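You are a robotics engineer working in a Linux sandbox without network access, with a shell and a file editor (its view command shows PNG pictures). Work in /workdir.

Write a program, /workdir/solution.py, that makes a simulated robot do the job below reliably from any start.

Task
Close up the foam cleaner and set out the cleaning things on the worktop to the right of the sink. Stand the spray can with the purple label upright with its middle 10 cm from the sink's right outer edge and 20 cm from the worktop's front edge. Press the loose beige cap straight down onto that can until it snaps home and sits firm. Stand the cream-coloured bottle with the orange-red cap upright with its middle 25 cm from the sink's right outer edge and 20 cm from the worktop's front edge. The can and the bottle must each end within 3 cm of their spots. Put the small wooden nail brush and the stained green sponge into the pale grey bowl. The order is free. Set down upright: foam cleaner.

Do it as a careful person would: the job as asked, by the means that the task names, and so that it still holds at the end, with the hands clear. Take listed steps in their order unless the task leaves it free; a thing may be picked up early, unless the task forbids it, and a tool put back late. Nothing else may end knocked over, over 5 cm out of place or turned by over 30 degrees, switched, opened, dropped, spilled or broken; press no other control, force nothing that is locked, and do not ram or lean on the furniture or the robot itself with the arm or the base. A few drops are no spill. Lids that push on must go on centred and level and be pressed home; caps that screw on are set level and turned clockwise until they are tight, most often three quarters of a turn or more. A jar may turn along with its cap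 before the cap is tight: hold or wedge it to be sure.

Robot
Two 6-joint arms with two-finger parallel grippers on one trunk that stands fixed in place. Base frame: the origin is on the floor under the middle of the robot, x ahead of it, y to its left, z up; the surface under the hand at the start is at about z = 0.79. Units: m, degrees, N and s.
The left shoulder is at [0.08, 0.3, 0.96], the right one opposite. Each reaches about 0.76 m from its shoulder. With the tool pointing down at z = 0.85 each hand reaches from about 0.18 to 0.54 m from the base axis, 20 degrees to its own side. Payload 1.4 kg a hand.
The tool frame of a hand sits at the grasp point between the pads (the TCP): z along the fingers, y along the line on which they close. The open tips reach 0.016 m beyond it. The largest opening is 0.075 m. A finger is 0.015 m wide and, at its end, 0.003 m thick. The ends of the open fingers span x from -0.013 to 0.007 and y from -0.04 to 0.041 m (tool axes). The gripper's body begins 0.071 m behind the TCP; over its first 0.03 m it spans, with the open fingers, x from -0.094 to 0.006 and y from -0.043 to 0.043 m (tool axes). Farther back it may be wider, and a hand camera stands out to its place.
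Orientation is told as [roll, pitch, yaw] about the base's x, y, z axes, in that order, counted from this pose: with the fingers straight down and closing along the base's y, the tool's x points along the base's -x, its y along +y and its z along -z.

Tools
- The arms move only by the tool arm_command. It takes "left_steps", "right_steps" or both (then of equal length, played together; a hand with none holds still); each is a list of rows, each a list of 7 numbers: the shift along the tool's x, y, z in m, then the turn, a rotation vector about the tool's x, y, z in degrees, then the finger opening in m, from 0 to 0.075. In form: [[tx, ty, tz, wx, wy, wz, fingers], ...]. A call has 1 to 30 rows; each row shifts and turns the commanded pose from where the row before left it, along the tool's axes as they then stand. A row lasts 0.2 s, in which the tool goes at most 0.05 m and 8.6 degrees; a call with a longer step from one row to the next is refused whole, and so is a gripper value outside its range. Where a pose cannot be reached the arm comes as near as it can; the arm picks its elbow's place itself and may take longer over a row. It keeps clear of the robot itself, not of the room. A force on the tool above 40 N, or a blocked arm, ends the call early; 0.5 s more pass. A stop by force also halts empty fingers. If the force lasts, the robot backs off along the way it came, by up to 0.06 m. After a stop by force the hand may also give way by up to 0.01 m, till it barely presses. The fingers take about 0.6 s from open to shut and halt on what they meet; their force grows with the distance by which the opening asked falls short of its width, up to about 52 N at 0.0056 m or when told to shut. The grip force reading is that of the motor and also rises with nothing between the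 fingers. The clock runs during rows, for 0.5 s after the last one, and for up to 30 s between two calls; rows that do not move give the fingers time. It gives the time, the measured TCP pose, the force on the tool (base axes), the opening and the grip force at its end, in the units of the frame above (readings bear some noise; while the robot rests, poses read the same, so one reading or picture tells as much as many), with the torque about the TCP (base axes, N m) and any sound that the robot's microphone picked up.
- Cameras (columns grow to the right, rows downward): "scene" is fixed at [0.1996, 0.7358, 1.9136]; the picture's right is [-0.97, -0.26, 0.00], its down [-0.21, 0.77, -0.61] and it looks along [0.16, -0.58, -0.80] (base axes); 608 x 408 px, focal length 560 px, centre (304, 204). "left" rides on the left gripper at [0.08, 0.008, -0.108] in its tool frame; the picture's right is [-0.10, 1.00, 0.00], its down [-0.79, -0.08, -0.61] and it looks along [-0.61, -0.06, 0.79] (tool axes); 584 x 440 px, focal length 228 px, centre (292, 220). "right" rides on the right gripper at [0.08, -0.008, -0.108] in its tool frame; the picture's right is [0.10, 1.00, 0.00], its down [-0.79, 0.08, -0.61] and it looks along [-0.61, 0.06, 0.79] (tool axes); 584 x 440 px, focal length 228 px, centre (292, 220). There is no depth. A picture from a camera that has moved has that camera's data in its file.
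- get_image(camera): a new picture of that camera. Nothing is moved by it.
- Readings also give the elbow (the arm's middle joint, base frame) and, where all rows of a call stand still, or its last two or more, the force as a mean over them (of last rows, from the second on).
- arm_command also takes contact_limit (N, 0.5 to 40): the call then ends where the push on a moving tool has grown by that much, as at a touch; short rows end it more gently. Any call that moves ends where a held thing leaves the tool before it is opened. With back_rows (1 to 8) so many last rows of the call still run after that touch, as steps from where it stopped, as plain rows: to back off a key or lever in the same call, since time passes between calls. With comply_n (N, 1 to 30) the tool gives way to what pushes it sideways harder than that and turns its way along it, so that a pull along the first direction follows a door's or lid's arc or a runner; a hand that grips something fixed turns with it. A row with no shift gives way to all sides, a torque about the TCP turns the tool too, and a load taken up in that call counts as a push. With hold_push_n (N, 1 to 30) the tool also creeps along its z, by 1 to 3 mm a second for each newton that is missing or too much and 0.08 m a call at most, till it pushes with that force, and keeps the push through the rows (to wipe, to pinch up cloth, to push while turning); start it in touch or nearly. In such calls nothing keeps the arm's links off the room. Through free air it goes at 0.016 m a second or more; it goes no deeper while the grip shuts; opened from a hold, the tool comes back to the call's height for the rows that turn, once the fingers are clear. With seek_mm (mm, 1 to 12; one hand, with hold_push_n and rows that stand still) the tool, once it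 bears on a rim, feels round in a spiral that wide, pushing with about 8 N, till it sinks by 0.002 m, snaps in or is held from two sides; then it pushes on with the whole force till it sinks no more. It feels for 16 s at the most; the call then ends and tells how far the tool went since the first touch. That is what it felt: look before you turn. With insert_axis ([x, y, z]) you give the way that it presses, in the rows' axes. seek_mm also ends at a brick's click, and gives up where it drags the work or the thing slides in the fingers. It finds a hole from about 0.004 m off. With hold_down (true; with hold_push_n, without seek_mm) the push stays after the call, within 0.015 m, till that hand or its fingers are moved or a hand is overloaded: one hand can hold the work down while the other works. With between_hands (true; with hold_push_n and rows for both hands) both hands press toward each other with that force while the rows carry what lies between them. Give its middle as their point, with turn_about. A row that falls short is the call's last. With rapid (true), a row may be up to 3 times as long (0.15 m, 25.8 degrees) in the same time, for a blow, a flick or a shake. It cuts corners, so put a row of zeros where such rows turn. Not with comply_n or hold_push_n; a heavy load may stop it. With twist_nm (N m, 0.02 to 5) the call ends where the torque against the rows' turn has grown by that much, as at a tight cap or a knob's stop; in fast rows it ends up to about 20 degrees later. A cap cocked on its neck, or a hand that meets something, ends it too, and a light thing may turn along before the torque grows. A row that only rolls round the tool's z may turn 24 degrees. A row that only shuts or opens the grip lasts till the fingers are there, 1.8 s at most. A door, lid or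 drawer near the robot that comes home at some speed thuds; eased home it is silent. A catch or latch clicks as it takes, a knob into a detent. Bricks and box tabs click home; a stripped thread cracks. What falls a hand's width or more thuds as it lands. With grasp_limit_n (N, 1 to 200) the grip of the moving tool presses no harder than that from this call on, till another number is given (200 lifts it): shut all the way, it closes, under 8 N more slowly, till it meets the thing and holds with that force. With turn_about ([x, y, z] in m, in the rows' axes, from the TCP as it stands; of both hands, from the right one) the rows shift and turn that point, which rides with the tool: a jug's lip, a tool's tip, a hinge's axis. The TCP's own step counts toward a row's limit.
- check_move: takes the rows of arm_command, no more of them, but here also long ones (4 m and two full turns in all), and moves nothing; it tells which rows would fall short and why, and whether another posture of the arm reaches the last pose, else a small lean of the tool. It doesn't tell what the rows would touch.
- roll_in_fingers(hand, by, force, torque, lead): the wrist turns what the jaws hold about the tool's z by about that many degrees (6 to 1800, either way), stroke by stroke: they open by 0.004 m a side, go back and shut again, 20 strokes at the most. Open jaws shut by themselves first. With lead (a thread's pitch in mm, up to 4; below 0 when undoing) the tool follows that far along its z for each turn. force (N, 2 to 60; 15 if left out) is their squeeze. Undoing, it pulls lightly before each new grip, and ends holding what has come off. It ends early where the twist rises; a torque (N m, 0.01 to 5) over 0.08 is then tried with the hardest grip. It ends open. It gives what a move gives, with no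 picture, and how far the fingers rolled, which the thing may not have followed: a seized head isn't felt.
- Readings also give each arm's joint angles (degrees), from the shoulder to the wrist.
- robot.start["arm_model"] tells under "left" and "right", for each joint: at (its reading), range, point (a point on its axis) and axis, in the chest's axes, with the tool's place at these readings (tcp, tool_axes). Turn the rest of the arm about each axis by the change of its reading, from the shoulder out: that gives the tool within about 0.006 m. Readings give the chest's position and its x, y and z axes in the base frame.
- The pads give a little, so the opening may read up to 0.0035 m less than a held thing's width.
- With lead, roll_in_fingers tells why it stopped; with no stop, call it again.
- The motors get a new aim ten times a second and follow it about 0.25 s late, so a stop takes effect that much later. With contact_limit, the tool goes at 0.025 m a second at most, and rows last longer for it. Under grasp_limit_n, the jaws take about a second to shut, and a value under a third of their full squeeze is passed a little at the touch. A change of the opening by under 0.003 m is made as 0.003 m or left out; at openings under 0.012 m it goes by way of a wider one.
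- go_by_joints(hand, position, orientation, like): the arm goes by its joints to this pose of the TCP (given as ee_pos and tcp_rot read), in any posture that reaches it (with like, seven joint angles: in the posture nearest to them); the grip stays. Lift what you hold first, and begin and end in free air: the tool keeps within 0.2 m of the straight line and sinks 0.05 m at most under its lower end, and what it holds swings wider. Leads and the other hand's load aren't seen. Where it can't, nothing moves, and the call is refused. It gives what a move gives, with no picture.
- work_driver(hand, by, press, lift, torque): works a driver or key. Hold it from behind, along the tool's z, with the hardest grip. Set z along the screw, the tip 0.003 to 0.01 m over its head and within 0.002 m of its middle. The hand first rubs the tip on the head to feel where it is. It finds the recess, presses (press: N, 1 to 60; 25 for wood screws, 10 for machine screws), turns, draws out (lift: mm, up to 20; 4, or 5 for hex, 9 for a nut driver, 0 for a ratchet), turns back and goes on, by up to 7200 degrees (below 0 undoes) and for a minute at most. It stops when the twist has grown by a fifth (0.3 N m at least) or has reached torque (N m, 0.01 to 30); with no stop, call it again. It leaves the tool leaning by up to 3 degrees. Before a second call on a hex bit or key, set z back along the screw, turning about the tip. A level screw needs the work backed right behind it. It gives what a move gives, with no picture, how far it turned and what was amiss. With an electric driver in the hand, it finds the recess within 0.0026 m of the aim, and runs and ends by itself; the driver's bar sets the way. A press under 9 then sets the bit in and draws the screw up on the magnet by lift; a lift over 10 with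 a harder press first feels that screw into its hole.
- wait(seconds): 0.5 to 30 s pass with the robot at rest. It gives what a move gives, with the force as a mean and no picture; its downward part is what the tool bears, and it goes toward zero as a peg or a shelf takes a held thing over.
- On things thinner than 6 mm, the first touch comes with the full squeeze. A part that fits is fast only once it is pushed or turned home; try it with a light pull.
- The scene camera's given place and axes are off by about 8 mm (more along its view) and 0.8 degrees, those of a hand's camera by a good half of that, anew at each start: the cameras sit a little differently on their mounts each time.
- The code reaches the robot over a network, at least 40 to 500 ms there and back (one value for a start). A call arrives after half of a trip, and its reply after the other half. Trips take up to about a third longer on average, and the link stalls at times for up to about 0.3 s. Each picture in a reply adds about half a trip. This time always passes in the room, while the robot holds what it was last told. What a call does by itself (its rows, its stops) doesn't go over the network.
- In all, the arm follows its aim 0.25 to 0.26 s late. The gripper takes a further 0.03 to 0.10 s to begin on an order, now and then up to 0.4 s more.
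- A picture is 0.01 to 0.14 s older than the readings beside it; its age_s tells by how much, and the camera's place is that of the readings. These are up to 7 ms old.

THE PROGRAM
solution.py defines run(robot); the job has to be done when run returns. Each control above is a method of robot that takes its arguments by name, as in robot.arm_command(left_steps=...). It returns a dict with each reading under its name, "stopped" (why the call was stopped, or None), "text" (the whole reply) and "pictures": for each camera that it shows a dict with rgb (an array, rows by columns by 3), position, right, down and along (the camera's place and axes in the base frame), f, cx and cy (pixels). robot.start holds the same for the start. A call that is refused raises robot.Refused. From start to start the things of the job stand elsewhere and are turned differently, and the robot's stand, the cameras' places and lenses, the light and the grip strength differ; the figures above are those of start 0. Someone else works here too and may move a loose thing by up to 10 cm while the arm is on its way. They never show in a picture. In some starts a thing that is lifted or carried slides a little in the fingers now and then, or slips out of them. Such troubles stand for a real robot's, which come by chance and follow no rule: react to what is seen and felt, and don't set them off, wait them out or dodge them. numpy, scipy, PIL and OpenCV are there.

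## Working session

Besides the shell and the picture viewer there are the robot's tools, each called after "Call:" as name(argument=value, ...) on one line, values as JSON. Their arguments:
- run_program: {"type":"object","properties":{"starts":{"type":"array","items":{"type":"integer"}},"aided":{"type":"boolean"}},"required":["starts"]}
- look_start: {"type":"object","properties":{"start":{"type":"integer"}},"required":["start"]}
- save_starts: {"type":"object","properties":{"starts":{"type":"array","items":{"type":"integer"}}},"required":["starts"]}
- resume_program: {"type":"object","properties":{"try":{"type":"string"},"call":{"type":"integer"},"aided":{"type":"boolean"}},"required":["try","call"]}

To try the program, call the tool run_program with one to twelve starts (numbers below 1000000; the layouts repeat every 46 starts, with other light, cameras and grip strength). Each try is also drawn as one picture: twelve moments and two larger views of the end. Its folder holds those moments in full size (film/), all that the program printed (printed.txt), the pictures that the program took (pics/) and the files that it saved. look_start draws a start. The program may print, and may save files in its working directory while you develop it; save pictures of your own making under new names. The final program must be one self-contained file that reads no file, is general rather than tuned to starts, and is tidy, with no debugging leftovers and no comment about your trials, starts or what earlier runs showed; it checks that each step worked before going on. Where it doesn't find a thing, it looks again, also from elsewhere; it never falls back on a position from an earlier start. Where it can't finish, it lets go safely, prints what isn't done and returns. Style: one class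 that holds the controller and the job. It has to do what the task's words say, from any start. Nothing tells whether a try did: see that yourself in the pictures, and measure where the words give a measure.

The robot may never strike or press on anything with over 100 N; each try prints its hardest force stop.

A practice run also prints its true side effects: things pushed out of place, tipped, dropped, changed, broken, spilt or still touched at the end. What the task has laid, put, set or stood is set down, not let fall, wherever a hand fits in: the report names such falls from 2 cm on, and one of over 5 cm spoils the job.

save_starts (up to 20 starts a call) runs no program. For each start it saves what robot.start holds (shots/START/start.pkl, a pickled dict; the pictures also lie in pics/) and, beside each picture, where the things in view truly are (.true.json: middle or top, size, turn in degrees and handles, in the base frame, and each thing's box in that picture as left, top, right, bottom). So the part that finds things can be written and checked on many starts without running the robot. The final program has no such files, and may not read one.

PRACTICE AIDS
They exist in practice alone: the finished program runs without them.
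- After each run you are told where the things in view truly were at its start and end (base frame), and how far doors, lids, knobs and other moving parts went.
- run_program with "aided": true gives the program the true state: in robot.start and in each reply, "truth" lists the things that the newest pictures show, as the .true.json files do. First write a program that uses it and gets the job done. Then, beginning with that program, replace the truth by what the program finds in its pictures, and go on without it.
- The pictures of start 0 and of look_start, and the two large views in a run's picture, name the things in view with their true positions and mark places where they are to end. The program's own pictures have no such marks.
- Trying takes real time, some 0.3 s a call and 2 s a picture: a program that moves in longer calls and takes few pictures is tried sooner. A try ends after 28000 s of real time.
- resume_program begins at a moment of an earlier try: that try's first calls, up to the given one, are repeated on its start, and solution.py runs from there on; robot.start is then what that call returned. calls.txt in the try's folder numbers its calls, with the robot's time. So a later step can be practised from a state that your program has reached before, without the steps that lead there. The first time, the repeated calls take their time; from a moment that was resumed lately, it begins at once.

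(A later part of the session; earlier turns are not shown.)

```bash
cd /workdir; sed -n 1000,1400p solution.py
```

```text
        rough = [thing for thing in rough
                 if not len(others) or distances(thing.place + 0.02 * UP, others) > 0.008]
        if name == "cap" and "can" in self.things:
            rough.append(self.cap_on_can(views))
        return self.best_match(rough, views, bool(fallen))

    def past_bowl(self, view):
        """A view with the bowl's rim and near wall masked out."""
        shown, foot = np.ones_like(view.clear), self.things["bowl"].place
        paint(shown, view, foot + 1.04 * hull(*KINDS["bowl"].outlines))
        paint(shown, view, foot + loop(*BOWL_WALL[-1] - [0, 0.006]), 1)
        return altered(view, clear=view.clear * shown)

    def search_bowl(self, name, views):
        """A thing that has fallen into the bowl, against its wall or onto its rim, or None."""
        views, kinds, rough = [self.past_bowl(view) for view in views], [KINDS[name], *FALLEN[name]], []
        for kind, facing, (place, slope) in itertools.product(kinds, ALL_ROUND, BOWL_RESTS):
            seed = thing_at(name, kind, self.things["bowl"].place + facing @ place, facing @ turn(1, -slope))
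            rough.append(self.fit_standing(seed, views, (0.003, 0.0015)))
        return self.best_match([thing for thing in rough if self.over_bowl(thing)], views, True)

    def has_room(self, thing):
        """Whether a pose keeps a thing above the worktop and, in the bowl, within its wall."""
        points = points_of(thing) - TOP * UP
        if self.over_bowl(thing):
            across = 2 * np.linalg.norm((points - self.things["bowl"].place)[:, :2], axis=1)
            if (across > np.interp(points[:, 2], *BOWL_WALL.T, right=np.inf) + 0.008).any():
                return False
        return points[:, 2].min() > -0.004

    def over_bowl(self, thing, within=0.078):
        bowl = self.things.get("bowl")
        return bowl is not None and np.linalg.norm((thing.place - bowl.place)[:2]) < within

    def cap_on_can(self, views):
        """The cap fitted on top of the can: level, unless it plainly hangs askew to some side."""
        def fitted(place, axes):
            seed = thing_at("cap", KINDS["cap"], self.things["can"].place + place, axes)
            return self.fit_standing(seed, views, (0.001,))

        level, (place, tilt) = fitted((CAP_SEAT + 0.002) * UP, np.eye(3)), CAP_ASKEW
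        askew = max((fitted(facing @ place, facing @ turn(1, tilt)) for facing in ALL_ROUND),
                    key=lambda fit: fit.support)
        return askew if askew.support > 1.15 * level.support + 1 else level

    def things_blocks(self, skip):
        return np.vstack([np.zeros((0, 8))] + [
            placed(thing.kind.blocks, thing.place, heading_of(thing.axes[:, 0]))
            for name, thing in self.things.items() if name not in skip])

    # -------------------------------------------------------------------- moving

    def send(self, arm, rows, **options):
        """Play rows on one arm; a stop leaves the arm's state as it then reads."""
        for first in range(0, len(rows), 30):
            steps = {arm.hand + "_steps": np.array(rows[first:first + 30]).tolist()}
            try:
                self.reading = self.robot.arm_command(**steps, **options)
            except self.robot.Refused as refusal:
                reason = str(refusal)
            else:
                self.snapped |= "heard: snap" in self.reading["text"]
                short = "out of reach" in self.reading["text"]
                reason = "a pose was out of reach" if short else self.reading["stopped"]
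            if reason:
                self.take_stock(arm)
                raise RuntimeError(reason.split(";")[0])

    def take_stock(self, arm):
        """Command an arm to stay where it has come to rest."""
        self.reading = self.robot.wait(seconds=0.5)
        arm.load = max(arm.load, 0.0) if self.holds(arm) else 0.0
        arm.aims, arm.goal = self.joints(arm), self.pose(arm)
        arm.lead, arm.trim = np.zeros(6), np.zeros(6)
        axes, places = forward(arm.hand, arm.aims + arm.load * lift_per_newton(arm.hand, arm.aims))
        arm.command = places[4], axes
        with contextlib.suppress(self.robot.Refused):
            self.reading = self.robot.go_by_joints(
                hand=arm.hand, position=places[4].tolist(), like=self.reading[arm.hand + "_joint angles"],
                orientation=Rotation.from_matrix(axes @ POINTING_DOWN).as_euler("xyz", degrees=True).tolist())

    def drive(self, arm, places, axes, loads):
        """Send the tool through true poses, making up for the joints' softness and friction."""
        q = true_joints(arm.hand, places, axes, arm.error, loads)[0]
        aims = q + arm.trim + loads[:, None] * lift_per_newton(arm.hand, q)
        rows = []
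        for step, angles in zip(np.diff(np.vstack([arm.aims, q]), axis=0), aims):
            arm.lead = np.clip(arm.lead + 2 * step, -JOINT_LAG, JOINT_LAG)
            facing, joints = forward(arm.hand, angles + arm.lead)
            shift, turning = compose(invert(arm.command), (joints[4], facing))
            twist = spin_of(turning)
            count = 1 + int(max(np.linalg.norm(shift) / 0.048, np.linalg.norm(twist) / 0.145))
            rows += [[*(shift / count @ spin(twist * k / count)), *np.degrees(twist / count), arm.opening]
                     for k in range(count)]
            arm.command = joints[4], facing
        arm.aims, arm.goal, arm.load = q[-1], (places[-1], axes[-1]), loads[-1]
        self.send(arm, rows)

    def glide(self, arm, goal, pace=0.008, bends=np.zeros((1, 5)), load=None):
        """Move smoothly to a true pose at about pace per row, and shift to another load."""
        share = np.linspace(0, 1, 41)
        covered = np.r_[0, np.cumsum(strides(*route(arm.goal, goal, bends, share)) + 1e-6)]
        change = 0.0 if load is None else load - arm.load
        count = int(np.clip(2 + covered[-1] / pace + min(abs(change), 6), 2, 30))
        taken = np.r_[eased(min(count, 8)), np.ones(max(count - 8, 0))]
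        arm.trim = arm.trim * np.exp(-covered[-1] / 0.4)
        self.drive(arm, *route(arm.goal, goal, bends, np.interp(eased(count) * covered[-1], covered, share)),
                   arm.load + change * taken)

    def settle(self, arm, within=0.0012):
        """Trim the command till the tool rests on its goal, or on something that bears it up."""
        trim = arm.trim
        for _ in range(5):
            gap = pose_gap(self.pose(arm), arm.goal)
            if np.linalg.norm(gap * [1, 1, 1, 0.1, 0.1, 0.1]) < within:
                return
            arm.trim = np.clip(arm.trim + 0.85 * (arm.aims - self.joints(arm)), -2.5, 2.5)
            self.glide(arm, arm.goal)
        above = self.pose(arm)[0][2] - arm.goal[0][2]
        if above > 0.006:
            arm.trim = trim
            self.glide(arm, backed(arm.goal, up=above))

    def fingers(self, arm, opening, force=40):
        arm.opening = opening
        self.send(arm, [[0.0] * 6 + [opening]] * 2, grasp_limit_n=force)

    def holds(self, arm):
        """Whether the fingers stand as far apart as the thing that they should have."""
        if arm.held is None:
            return False
        width = arm.held.kind.grip.width
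        return 0.45 * width - 0.003 < self.width(arm) < width + 0.009

    def scenery(self, skip=()):
        return np.vstack([placed(KEEP_OUT, self.corner, 0), self.things_blocks(skip)])

    def obstacles(self, arm, skip=()):
        """Blocks for all that an arm has to stay clear of, the other arm included."""
        other = self.other(arm)
        centres, radii = self.body(other, self.joints(other), OPEN)
        return np.vstack([self.scenery(skip)] + [
            block(z - radius, z + radius, 2 * radius, at=(x, y))
            for (x, y, z), radius in zip(centres, radii) if not 0.006 < radius <= 0.02])

    def other(self, arm):
        return self.arms["left" if arm.hand == "right" else "right"]

    def strain(self, arm, poses, blocks, held, opening):
        """How tight true tool poses are for the arm, and the least room that each one leaves."""
        q, leeway = true_joints(arm.hand, *poses, arm.error)
        centres, radii = self.body(arm, q, opening)
        leeway = np.minimum(leeway, distances(centres[..., -1, :], ROBOT_BODY) - radii[-1])
        if held is not None:
            points = points_of(held)[::2]
            centres = np.concatenate([centres, poses[0][..., None, :] + points @ poses[1].mT], axis=-2)
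            radii = np.r_[radii, np.full(len(points), 0.001)]
        room = np.minimum(distances(centres, blocks) - radii, 3 * (centres[..., 2] - radii - TOP))
        tight = np.exp(-np.maximum(room, -0.03) / 0.008) - 100 * np.minimum(room, 0)
        cost = (0.7 * tight.max(axis=-1) + 0.05 * tight.sum(axis=-1)
                + np.exp(-np.maximum(leeway, -0.03) / 0.008) - 100 * np.minimum(leeway, 0))
        return cost + 0.02 * (q[..., 4] / 40) ** 2, np.minimum(room.min(axis=-1), leeway)

    def travel(self, arm, goal, skip=()):
        """Go to a true pose by the best way round all obstacles; a load is kept level and low."""
        blocks, held = self.obstacles(arm, skip), arm.held
        opening = self.width(arm)
        share = np.linspace(0, 1, 33)

        def judge(bends):
            poses = route(arm.goal, goal, bends, share)
            cost, room = self.strain(arm, poses, blocks, held, opening)
            if held is not None:
                cost = cost + 4 * (poses[0] + poses[1] @ held.place)[..., 2]
            steps = strides(*poses)
            total = ((1 + 10 * (cost[:, 1:] + cost[:, :-1] - 2 * cost.min())) * steps).sum(axis=1)
            needed = np.minimum(0.004, room[:, :1] + 0.15 * np.cumsum(steps, axis=1))
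            lacking = np.maximum(needed - room[:, 1:], 0).max(axis=1)
            return total + 1000 * lacking, room, lacking

        spread = np.array([0.05, 0.05, 0.05, 12, 0 if held else 12]) / np.arange(1, 5)[:, None]
        elite = np.zeros((2, 4, 5))
        elite[1, 0, 2] = 0.06
        for _ in range(14):
            bends = np.concatenate([
                elite[:2], elite.mean(axis=0) + spread * self.random.standard_normal((38, 4, 5))])
            totals, room, lacking = judge(bends)
            order = totals.argsort()
            elite, room, lacking = bends[order[:7]], room[order[0]], lacking[order[0]]
            spread = 0.6 * spread + 0.4 * elite.std(axis=0)
            if room.min() > 0.03 and not elite[0].any():
                break
        if lacking > 0.004:
            raise RuntimeError("there is no clear way for the arm")
        self.glide(arm, goal, 0.012 if held or room.min() < 0.015 else 0.024, elite[0],
                   held.kind.grip.weight if held else 0.0)

    def park(self, arm):
        side = SIDE[arm.hand]
        goal = np.array([0.21, 0.52 * side, 1.03]), aim(55 * side, 65)
        if np.linalg.norm(arm.goal[0] - goal[0]) > 0.01:
            self.travel(arm, goal)

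    # ------------------------------------------------------------------- finding

    def survey(self):
        """Look over the worktop with all cameras, calibrate the arms and find the things."""
        views = [self.make_view(hand, self.robot.start["pictures"][hand]) for hand in SIDE]
        for k, (hand, place, *angles) in enumerate(SURVEY):
            arm, q = self.arms[hand], inverse(hand, np.array(place), aim(*angles))[0]
            self.glide(arm, true_tool(hand, q, arm.error), 0.025)
            views.append(self.look(hand))
            if k == 3:
                views.append(self.look("scene"))
        self.calibrate(views)
        for arm in self.arms.values():
            arm.goal = true_tool(arm.hand, arm.aims, arm.error)
        if any(sum(view.name == hand for view in self.map) < 3 for hand in SIDE):
            raise RuntimeError("the pictures of the worktop do not fit together")
        names = ("can", "bottle", "holder", "bowl", "brush", "sponge", "cap")
        for name in names:
            self.spot(name, views)
        for view in views:
            view.colours.clear()
        for name in names:
            if name not in self.things:
                with contextlib.suppress(RuntimeError):
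                    self.find(name)

    def spot(self, name, views):
        """Search some views for a thing and note where it is; False if they do not show it."""
        fallen = FALLEN.get(name, ()) if self.drops[name] else ()
        found = [self.search(name, views, fallen)]
        if fallen and "bowl" in self.things:
            found.append(self.search_bowl(name, views))
        thing = max(filter(None, found), key=lambda thing: thing.sureness, default=None)
        if thing is not None:
            askew = tilt_of(thing.axes) > 1 or fallen and self.over_bowl(thing)
            self.things[name] = levelled(thing) if askew else thing
        return thing is not None

    def recheck(self, name, view):
        """Fit a thing afresh near where it was last seen; False if it is not there."""
        thing = self.fit_standing(self.things[name], [view])
        if thing.sureness > SURE:
            self.things[name] = thing
        return thing.sureness > SURE

    def confirm(self, name, view):
        """Whether a view shows a thing near where it was last seen; if not, it is found anew."""
        there = self.recheck(name, view)
        if not there:
            self.find(name, [view])
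        return there

    def glance(self):
        """See in the scene camera whether anything has left its place, and find it again."""
        view = self.look("scene")
        for name in list(self.things):
            thing = self.fit_standing(self.things[name], [view], (0.001,))
            if thing.seen > 0.6 and thing.sureness < SURE and thing.contrast < 0.7 * thing.kind.contrast:
                with contextlib.suppress(RuntimeError):
                    self.find(name)

    def middle(self, name):
        thing = self.things[name]
        return thing.place + thing.axes @ thing.kind.patch

    def view_of(self, point, seen_from=()):
        """Take a hand's picture of a point, from another side than the given views."""
        options = []
        for arm in self.arms.values():
            if self.other(arm).held:
                continue
            outward = heading_of(point - arm_base(arm.hand))
            turns, pitch, away = np.array(list(itertools.product(
                range(-45, 61, 15), (25, 40, 55, 70), (0.24, 0.3, 0.38)))).T
            turns *= -SIDE[arm.hand]
            axes = aim(outward + turns, pitch)
            eyes = point - away[:, None] * aim(outward + turns, pitch - 12)[..., 2]
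            places = eyes - axes @ CAMERA_PLACE[arm.hand]
            blocks = self.obstacles(arm)
            cost, room = self.strain(arm, (places, axes), blocks, arm.held, OPEN)
            sight = point + unit(eyes - point) * np.linspace(0.06, away, 12)[..., None]
            cost += 3 * np.clip(1 - distances(sight, blocks).min(axis=0) / 0.025, 0, 2) + 2 * away
            cost += 0.5 * np.linalg.norm(places - arm.goal[0], axis=1) + 10 * (room < 0.015)
            for view in seen_from:
                cost += 2 * np.exp(-np.linalg.norm(eyes - view.place, axis=1) / 0.1)
            options += [(cost[k], arm, (places[k], axes[k])) for k in [cost.argmin()]]
        _, arm, pose = min(options, key=lambda option: option[0])
        self.park(self.other(arm))
        self.travel(arm, pose)
        return self.look(arm.hand)

    def find(self, name, views=()):
        """Look for a thing from more and more sides till two looks in a row have shown it."""
        views = [*views, self.look("scene")]
        points = [self.corner + place for place in HIDING_PLACES]
        if name in self.things:
            points = [self.middle(name)] * 2 + points
        seen = self.spot(name, views)
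        for point in points:
            views.append(self.view_of(self.middle(name) if seen else point, views))
            before, seen = seen, self.spot(name, views[-4:])
            if before and seen:
                return
        if not seen:
            self.things.pop(name, None)
            raise RuntimeError(f"the {name} was not found")

    def seen_in_bowl(self, name, view):
        """Whether a view, or else one from another side, shows a thing's colour inside the bowl."""
        inside = hull(*(loop(z, across) for z in (0.025, 0.04, 0.06, 0.08) for across in (0.03, 0.06, 0.09)))
        colours = [kind.colour for kind in [KINDS[name], *FALLEN[name]]]
        for again in (False, True):
            if again:
                view = self.view_of(self.middle("bowl"), [view])
                self.confirm("bowl", view)
            pixels = project(view, (self.things["bowl"].place + inside)[None])[0]
            seen = sample(view.clear, pixels)
            alike = np.max([self.likeness(view, colour) for colour in colours], axis=0)
            share = (sample(alike, pixels) * seen).sum() / (seen.sum() + 20)
            if share > 0.04:
                return True
        return False

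    # ------------------------------------------------------------------ handling

    def grips(self, arm, thing, blocks):
        """Tool poses for taking a thing, with their costs and the least room on the way in."""
        grip = thing.kind.grip
        if grip.along is None:
            headings = heading_of(thing.place - arm_base(arm.hand)) + np.arange(-45, 46, 5)
        else:
            headings = heading_of(thing.axes[:, 0]) + grip.along + np.array([0, 180])
        heading, height, pitch, shift, lean = np.array(list(itertools.product(
            headings, grip.heights, grip.pitches, grip.shifts, grip.leans))).T
        places = (thing.place + thing.axes @ grip.at + height[:, None] * UP
                  + shift[:, None] * turn(2, heading)[..., 0])
        axes = turn(2, heading) @ turn(0, lean) @ aim(0, pitch)
        way = drawn_off(grip, (places, np.array([axes] * 3)), np.linspace(0, APPROACH, 3)[:, None, None])
        cost, room = self.strain(arm, way, blocks, None, grip.opening)
        cost = (cost.max(axis=0) + cost.mean(axis=0) + 0.002 * np.abs(pitch - grip.pitches[1])
                + 10 * (height - grip.heights[0]) + (shift / 0.035) ** 2 + (lean / 20) ** 2)
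        return places, axes, cost, room.min(axis=0)

    def room_to_grip(self, thing, blocks):
        return max(self.grips(arm, thing, blocks)[3].max() for arm in self.arms.values())

    def choose_grip(self, name, targets):
        """The arm, and the thing's pose in its hand, that suit both taking and setting down."""
        thing, options = self.things[name], []
        here, there = self.scenery(["bowl"] if self.over_bowl(thing) else []), self.scenery([name, "bowl"])
        for arm in self.arms.values():
            places, axes, cost, room = self.grips(arm, thing, here)
            for k in np.argsort(cost)[:16]:
                if room[k] > BRUSHING:
                    hold = compose(invert((places[k], axes[k])), (thing.place, thing.axes))
                    ends = compose(targets, invert(hold))
                    at_end = self.strain(arm, ends, there, None, thing.kind.grip.opening)[0].min()
                    options.append((cost[k] + 2 * at_end, arm, hold))
        if not options:
            raise RuntimeError(f"the {name} is out of reach")
        _, arm, hold = min(options, key=lambda option: option[0])
        return arm, hold

    def home_in(self, arm, name, hold):
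        """Bring the open fingers round a thing, looking on the way; False if it has gone."""
        grip = self.things[name].kind.grip

        def grasp(back):
            thing = self.things[name]
            return drawn_off(grip, compose((thing.place, thing.axes), invert(hold)), back)

        def close_in(back):
            self.glide(arm, grasp(back), 0.006)
            self.settle(arm, 0.003 if back else 0.002)

        self.travel(arm, grasp(APPROACH))
        if arm.opening != grip.opening:
            self.fingers(arm, grip.opening)
        for back in grip.looks:
            if back < APPROACH:
                close_in(back)
            before, view = self.things[name].place, self.look(arm.hand)
            if not self.recheck(name, view) or np.linalg.norm(self.things[name].place - before) > 0.012:
                self.glide(arm, backed(drawn_off(grip, arm.goal, APPROACH - back), up=0.01))
                self.find(name, [view])
                return False
        close_in(0.0)
        return True

    def pick(self, name, targets):
        """Grip a thing and lift it just off the worktop; return the arm that holds it."""
        for _ in range(3):
            arm, hold = self.choose_grip(name, targets)
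            self.park(self.other(arm))
            if self.home_in(arm, name, hold):
                break
        else:
            raise RuntimeError(f"the {name} does not keep its place")
```

```bash
cd /workdir; sed -n 1400,1782p solution.py
```

```text
            raise RuntimeError(f"the {name} does not keep its place")
        arm.held = thing_at(name, self.things.pop(name).kind, *hold)
        grip = arm.held.kind.grip
        self.fingers(arm, 0.0, grip.force)
        self.check_hold(arm)
        self.glide(arm, backed(arm.goal, up=0.014), 0.005, load=min(grip.weight, STANDING_LOAD))
        self.see_held(arm)
        return arm

    def check_hold(self, arm):
        if not self.holds(arm):
            raise RuntimeError(f"the {arm.held.name} is not in the fingers")

    def track(self, arm, view):
        """Fit a held thing, which may slide down between the pads, shift a little and go oval."""
        held, tool = arm.held, self.tool_in(view)
        place, axes = compose(tool, (held.place, held.axes))
        across, closing, along = tool[1].T
        squeeze = max(1 - (self.width(arm) + 0.003) / held.kind.grip.width, 0)
        oval = np.eye(3) - squeeze * np.outer(closing, closing)
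        moves = np.array([np.r_[across, 0, 0, 0], np.r_[along, 0, 0, 0],
                          8 * np.r_[np.cross(closing, place - tool[0]), closing]])

        def sunk(by):
            return thing_at(held.name, held.kind, place - by * UP, oval @ axes)

        slides = np.arange(-0.012, np.clip(place[2] - TOP, 0, 0.048) + 0.003, 0.006)
        slid = max((self.fit(sunk(by), [view], 0.0005 * np.eye(6)[2:3]) for by in slides),
                   key=lambda fit: fit.sureness)
        thing, slid = (self.refine(seed, [view], moves, held.kind.grip.tracking) for seed in (sunk(0), slid))
        if slid.sureness > thing.sureness + 0.1:
            thing = slid
        if thing.sureness > 0.7:
            axes = Rotation.from_matrix(np.linalg.solve(oval, thing.axes)).as_matrix()
            held.place, held.axes = compose(invert(tool), (thing.place, axes))

    def see_held(self, arm):
        """See how a thing lies in the fingers and make up for a slide; return the view past that thing."""
        self.check_hold(arm)
        view, held = self.look(arm.hand), arm.held
        before = held.place
        if held.kind.grip.tracking:
            self.track(arm, view)
        place, axes = self.tool_in(view)
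        paint(view.clear, view, place + points_of(held) @ axes.T, rim=9)
        slide = axes[2] @ (before - held.place)
        if slide > 0.008:
            self.glide(arm, backed(arm.goal, up=slide), 0.005)
        return view

    def carry(self, arm, targets, skip=()):
        """Carry the held thing to the easiest of some poses, and return that pose."""
        held = arm.held
        poses = compose(targets, invert((held.place, held.axes)))
        cost = self.strain(arm, poses, self.obstacles(arm, skip), held, OPEN)[0]
        turning = np.linalg.norm(spin_of(poses[1] @ arm.goal[1].T), axis=1)
        best = (cost + 0.05 * turning).argmin()
        self.travel(arm, (poses[0][best], poses[1][best]))
        return targets[0][best], targets[1][best]

    def hold_at(self, arm, place, axes, within=0.003):
        """Bring the held thing to a pose close by."""
        self.glide(arm, compose((place, axes), invert((arm.held.place, arm.held.axes))), 0.006)
        self.settle(arm, within)

    def set_down(self, arm, depth, opening=OPEN):
        """Lower the held thing by up to depth, hand over its weight and let go."""
        start = arm.goal
        for down in np.arange(0.005, depth + 0.001, 0.005):
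            self.glide(arm, backed(start, up=-down))
            above = self.pose(arm)[0][2] - arm.goal[0][2]
            if above > 0.008:
                self.glide(arm, backed(arm.goal, up=above - 0.003))
                break
        self.glide(arm, arm.goal, load=0.0)
        self.let_go(arm, opening)

    def let_go(self, arm, opening=OPEN):
        """Open the fingers and draw back; the thing is taken to stand below where it was."""
        held = arm.held
        place, axes = compose(self.pose(arm), (held.place, held.axes))
        standing = np.r_[place[:2], TOP], turn(2, heading_of(axes[:, 0]))
        self.things[held.name] = thing_at(held.name, held.kind, *standing)
        arm.held = None
        self.fingers(arm, opening)
        self.glide(arm, backed(drawn_off(held.kind.grip, arm.goal, APPROACH), up=0.005), 0.007)
        if opening < OPEN:
            self.fingers(arm, OPEN)

    @staticmethod
    def any_way_round(place):
        headings = np.arange(0, 360, 10)
        return np.tile(place, (len(headings), 1)), turn(2, headings)

    def stand_at(self, arm, targets):
        """Carry the held thing to one of some poses on the worktop and stand it there."""
        held = arm.held
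        place, axes = self.carry(arm, (targets[0] + 0.014 * UP, targets[1]))
        self.see_held(arm)
        self.hold_at(arm, place - 0.011 * UP, axes)
        self.set_down(arm, 0.005, held.kind.grip.opening)
        self.confirm(held.name, self.look(arm.hand))

    def move(self, name, targets):
        self.stand_at(self.pick(name, (targets[0] + 0.014 * UP, targets[1])), targets)

    def spot_blocks(self):
        return placed([block(0, 0.25, 0.07, at=spot) for spot in SPOTS.values()], self.corner, 0)

    def free_spot(self, name, near):
        """Poses on the nearest free part of the worktop that has room for a thing."""
        spots = self.corner + np.array(list(itertools.product(
            np.arange(0.07, 0.4, 0.01), np.arange(-0.55, -0.05, 0.01), [0])))
        room = distances(spots + 0.02 * UP, np.vstack([self.scenery([name]), self.spot_blocks()]))
        return self.any_way_round(
            spots[(np.linalg.norm(spots - near, axis=1) + 10 * np.maximum(0.085 - room, 0)).argmin()])

    def free_hand(self, arm, in_place):
        """Put down what a hand still holds, on a free spot or in place, and open it."""
        held = arm.held
        if held is None:
            if arm.opening < OPEN:
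                self.glide(arm, arm.goal, load=0.0)
                self.glide(arm, backed(arm.goal, 0.04, 0.015))
                self.fingers(arm, OPEN)
        elif not self.holds(arm):
            self.drops[held.name] += 1
            self.let_go(arm)
            self.find(held.name)
        elif in_place or held.name == "holder":
            self.set_down(arm, compose(arm.goal, (held.place, held.axes))[0][2] - TOP, held.kind.grip.opening)
            self.find(held.name)
        else:
            self.glide(arm, backed(arm.goal, up=0.008))
            self.stand_at(arm, self.free_spot(held.name, arm.goal[0]))

    def recover(self):
        """After trouble, make sure that both hands are empty and open."""
        for arm, in_place in itertools.product(self.arms.values(), (False, False, True, True)):
            with contextlib.suppress(RuntimeError):
                self.free_hand(arm, in_place)

    # ----------------------------------------------------------------------- job

    def know(self, *names):
        """Bring up to date where everything stands, and find these things if need be."""
        self.glance()
        for name in names:
            if name not in self.things:
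                self.find(name)

    def stays_in_bowl(self, name):
        """Whether a thing has got into the bowl and cannot well be taken up and laid in anew."""
        if name not in self.things:
            return self.seen_in_bowl(name, self.view_of(self.middle("bowl")))
        return self.over_bowl(self.things[name], 0.04) and (bool(self.in_bowl) or self.drops[name] > 2)

    def into_bowl(self, name):
        """Lay a thing into the bowl, to one side so that the next finds room beside it."""
        first = next(iter(self.in_bowl.values()), None)

        def targets(height):
            places, axes = self.any_way_round(self.things["bowl"].place + height * UP)
            if first is None:
                return places + 0.014 * axes[..., 1], axes
            return places[:2] - 0.012 * first[:, 1], first @ turn(2, np.array([0, 180]))

        self.know("bowl")
        if self.stays_in_bowl(name):
            self.in_bowl[name] = self.things.pop(name).axes if name in self.things else np.eye(3)
            return
        if name not in self.things:
            self.find(name)
        arm = self.pick(name, targets(0.04))
        for _ in range(3):
            before = self.things["bowl"].place
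            place, axes = self.carry(arm, targets(0.08), skip=["bowl"])
            if self.confirm("bowl", self.see_held(arm)):
                break
        else:
            raise RuntimeError("the bowl does not keep its place")
        place = place + self.things["bowl"].place - before
        self.hold_at(arm, place - (0.045 if first is None else 0.01) * UP, axes)
        self.set_down(arm, 0.04, min(arm.held.kind.grip.width + 0.012, OPEN))
        del self.things[name]
        if not self.seen_in_bowl(name, self.look(arm.hand)):
            raise RuntimeError(f"the {name} is not seen in the bowl")
        self.in_bowl[name] = axes

    def on_spot(self, name):
        return (name in self.things
                and np.linalg.norm((self.things[name].place - self.corner)[:2] - SPOTS[name]) < ON_SPOT)

    def make_way(self, name, spot):
        """Stand the chopstick holder aside, so that a hand gets at what is behind it."""
        holder, others = self.things["holder"], self.scenery(["holder", name])
        foot = loop(0.02, 0.096, 0.076, 0.02) @ holder.axes.T
        taken = np.vstack([self.scenery(["holder"]), placed(KINDS[name].blocks, spot, 0)])

        def cost(place):
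            aside = thing_at("holder", holder.kind, place, holder.axes)
            own = placed(holder.kind.blocks, place, heading_of(holder.axes[:, 0]))
            lacking = [0.015 - self.room_to_grip(self.things[name], np.vstack([others, own])),
                       0.015 - self.room_to_grip(aside, taken),
                       0.025 - distances(place + foot, taken).min(), place[1] - self.corner[1] + 0.07]
            return np.linalg.norm(place - holder.place) + 10 * np.maximum(lacking, 0).sum()

        shifts = itertools.product((-0.03, -0.06, -0.09), np.arange(-0.1, 0.1, 0.03), [0])
        places = holder.place + list(shifts)
        self.holder_home = self.holder_home or holder
        self.move("holder", (min(places, key=cost)[None], holder.axes[None]))
        self.find(name)

    def holder_is_back(self):
        if self.holder_home is None:
            return True
        holder = self.things.get("holder")
        return holder is not None and (np.linalg.norm(holder.place - self.holder_home.place) < 0.025
                                       and holder.axes[:, 0] @ self.holder_home.axes[:, 0] > 0.96)

    def put_holder_back(self):
        self.know("holder")
        self.move("holder", (self.holder_home.place[None] - [0.01, 0, 0], self.holder_home.axes[None]))

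    def stand(self, name):
        """Stand a thing on its spot, once nothing is in the way."""
        self.know(name)
        spot = self.corner + [*SPOTS[name], 0]
        for other in {"can", "cap", "bottle", "brush", "sponge"} & set(self.things) - {name}:
            blocks = self.things_blocks(skip=set(self.things) - {other})
            if distances(spot + 0.02 * UP, blocks) < 0.05:
                self.move(other, self.free_spot(other, self.things[other].place))
        room = self.room_to_grip(self.things[name], self.scenery())
        without = self.room_to_grip(self.things[name], self.scenery(["holder"]))
        if room <= BRUSHING < without:
            self.make_way(name, spot)
        self.move(name, self.any_way_round(spot))
        if not self.on_spot(name):
            raise RuntimeError(f"the {name} has missed its spot")

    def set_cap(self):
        """Set the cap on the can, centred and level."""
        def above(height):
            return self.things["can"].place + (CAP_SEAT + height) * UP

        arm = self.pick("cap", self.any_way_round(above(0.02)))
        for _ in range(3):
            axes = self.carry(arm, self.any_way_round(above(0.06)))[1]
            if self.confirm("can", self.see_held(arm)):
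                break
        else:
            raise RuntimeError("the can does not keep its place")
        self.hold_at(arm, above(0.045), axes)
        for _ in range(3):
            self.hold_at(arm, above(0.02), axes, 0.002)
            if not self.recheck("can", self.see_held(arm)):
                self.glide(arm, backed(arm.goal, up=0.04))
                raise RuntimeError("the can is not under the cap")
            place = compose(arm.goal, (arm.held.place, arm.held.axes))[0]
            if np.linalg.norm(place - above(0.02)) < 0.003:
                break
        self.hold_at(arm, above(0.008), axes, 0.0015)
        self.set_down(arm, 0.01)
        view = self.look(arm.hand)
        self.things["cap"] = self.cap_on_can([view])
        if not self.spot("cap", [view]):
            self.find("cap", [view])

    def take_cap_off(self):
        """Lift the cap off the can and stand it on the worktop."""
        spot = self.free_spot("cap", self.things["cap"].place)
        arm = self.pick("cap", spot)
        self.glide(arm, backed(arm.goal, up=0.04), 0.006)
        self.stand_at(arm, spot)
        self.find("cap")

    def cap_state(self):
        cap = self.things["cap"]
        if cap.place[2] < TOP + CAP_SEAT / 2:
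            return "off"
        return "level" if cap.kind is KINDS["cap"] else "askew"

    def press_cap(self):
        """Press on the middle of the cap with shut fingers, harder and harder till it snaps.

        Return a view of the result, and whether the cap has gone home. One that stands too high or
        gives way to a side is askew, and is pressed no further.
        """
        top, options = self.things["can"].place + (CAP_SEAT + 0.048) * UP, []
        for arm in self.arms.values():
            axes = aim(heading_of(top - arm_base(arm.hand)), np.arange(76, 50, -4))
            places = top - axes @ [0.002, 0, 0.016]
            cost = self.strain(arm, (places + 0.015 * UP, axes), self.scenery(), None, 0.0)[0]
            cost += 0.03 * np.arange(len(cost)) + 0.5 * np.linalg.norm(top - arm.goal[0])
            options += [(cost[k], arm, (places[k], axes[k])) for k in [cost.argmin()]]
        _, arm, touch = min(options, key=lambda option: option[0])
        self.park(self.other(arm))
        self.fingers(arm, 0.0, 10)
        self.travel(arm, backed(touch, up=0.015))
        self.settle(arm, 0.002)
        self.glide(arm, touch, 0.004)
        gaps = []
        for force in range(3, 36, 4):
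            firm = self.snapped and force > 12
            self.glide(arm, touch, load=-force)
            gaps.append(self.pose(arm)[0] - touch[0])
            level = self.snapped or gaps[0][2] < 0.0055
            steady = np.linalg.norm((gaps[-1] - gaps[0])[:2]) < 0.005 and gaps[-1][2] > -0.008
            if firm or not (level and steady):
                break
        self.glide(arm, touch, load=0.0)
        self.glide(arm, backed(touch, 0.02, 0.015))
        self.fingers(arm, OPEN)
        return self.look(arm.hand), self.snapped or level and steady

    def close_can(self):
        """Put the cap on the can and press it home."""
        self.know("can", "cap")
        if self.cap_state() == "askew" and not self.snapped:
            self.take_cap_off()
        if self.cap_state() == "off":
            self.snapped = False
            self.set_cap()
        if self.cap_state() != "level" and not self.snapped:
            raise RuntimeError(f"the cap is {self.cap_state()}")
        view, home = self.press_cap()
        if not home:
            self.find("cap", [view])
            if self.cap_state() == "level":
                self.things["cap"] = levelled(self.things["cap"])
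            raise RuntimeError("the cap has not snapped home")
        del self.things["cap"]
        self.kinds["can"] = self.things["can"].kind = KINDS["capped can"]
        self.confirm("can", view)

    def review(self):
        """Look once more at all that is done, and take the hands away."""
        for name in ("can", "bottle", "bowl"):
            if name in self.things:
                view = self.view_of(self.middle(name))
                self.confirm(name, view)
                if name == "bowl" and self.in_bowl and not self.seen_in_bowl([*self.in_bowl][-1], view):
                    self.in_bowl.popitem()
        for arm in self.arms.values():
            self.park(arm)
        self.reviewed = True

    def open_steps(self):
        """What is still to do, in order."""
        steps = [
            ("put the brush into the bowl", "brush" in self.in_bowl, lambda: self.into_bowl("brush")),
            ("put the sponge into the bowl", "sponge" in self.in_bowl, lambda: self.into_bowl("sponge")),
            ("stand the can on its spot", self.on_spot("can"), lambda: self.stand("can")),
            ("put the chopstick holder back", self.holder_is_back(), self.put_holder_back),
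            ("press the cap onto the can", self.kinds["can"] is KINDS["capped can"], self.close_can),
            ("stand the bottle on its spot", self.on_spot("bottle"), lambda: self.stand("bottle")),
            ("check the result", self.reviewed, self.review),
        ]
        return {what: step for what, done, step in steps if not done}

    def work(self):
        """Do each step till it has worked or its tries are used up; say what is left undone."""
        tries = collections.Counter()
        try:
            self.survey()
            while steps := [step for step in self.open_steps().items() if tries[step[0]] < TRIES]:
                what, step = steps[0]
                tries[what] += 1
                self.reviewed = False
                try:
                    step()
                except RuntimeError as trouble:
                    print(f"A try to {what} has failed: {trouble}.")
                    self.recover()
        except Exception as error:
            print(f"The job is given up: {error}.")
            self.recover()
        for what in self.open_steps():
            print(f"Not done: {what}.")


def run(robot):
    CleaningJob(robot).work()
```

```bash
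cd /workdir; sed -n 15,32p src/20_class.py; python3 - <<'EOF'
import re
s=open('solution.py').read()
for m in re.finditer(r'\n\n\n +\S',s): print(s[:m.start()].count('\n')+1)
for m in re.finditer(r'\n\n\n\n',s): print('triple',s[:m.start()].count('\n')+1)
EOF
python3 -m pyflakes solution.py 2>&1 | head; python3 -c "import numpy, sys; print(numpy.__version__, sys.version)"
```

```text
            arm.aims, arm.goal = self.joints(arm), self.pose(arm)
        self.planes = {"top": sheet([0.84, 0.5, TOP], [0, -1, 0], [-1, 0, 0], 1.3, 0.64, 0.002)}
        self.map, self.scene_pose, self.white, self.corner = [], None, {}, None
        self.kinds, self.things = dict(KINDS), {}
        self.in_bowl, self.drops, self.holder_home = {}, collections.Counter(), None
        self.snapped = self.reviewed = False
        self.random = np.random.default_rng(0)

    def note(self, *words):  #DEV
        text = " ".join(np.array2string(w, precision=1, suppress_small=True) if isinstance(w, np.ndarray)  #DEV
                        else "%.2f" % w if isinstance(w, float) else str(w) for w in words)  #DEV
        if hasattr(self.robot, "note"): self.robot.note(text, self)  #DEV

    def read_pose(self, hand):
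        axes = Rotation.from_euler("xyz", self.reading[hand + "_tcp_rot"], degrees=True).as_matrix()
        return np.array(self.reading[hand + "_ee_pos"], float), axes @ POINTING_DOWN

    def joints(self, arm):
546
python3.13: No module named pyflakes
2.3.5 3.13.15 (main, Aug  5 2026, 12:25:43) [GCC 15.3.0]
```

```bash
cd /workdir; python3 - <<'EOF'
p='src/20_class.py'; s=open(p).read()
s=s.replace("default_rng(0)\n\n    def note","default_rng(0)\n    #DEV\n    def note")
open(p,'w').write(s)
EOF
bash dev/build.sh final; python3 -m py_compile solution.py && echo ok; sed -n 540,550p solution.py; cp solution.py dev/final_v6.py; md5sum solution.py
```

```text
ok
            arm.aims, arm.goal = self.joints(arm), self.pose(arm)
        self.planes = {"top": sheet([0.84, 0.5, TOP], [0, -1, 0], [-1, 0, 0], 1.3, 0.64, 0.002)}
        self.map, self.scene_pose, self.white, self.corner = [], None, {}, None
        self.kinds, self.things = dict(KINDS), {}
        self.in_bowl, self.drops, self.holder_home = {}, collections.Counter(), None
        self.snapped = self.reviewed = False
        self.random = np.random.default_rng(0)

    def read_pose(self, hand):
        axes = Rotation.from_euler("xyz", self.reading[hand + "_tcp_rot"], degrees=True).as_matrix()
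        return np.array(self.reading[hand + "_ee_pos"], float), axes @ POINTING_DOWN
4f1c3cbe7ee4ab379265246d8043ca06  solution.py
```

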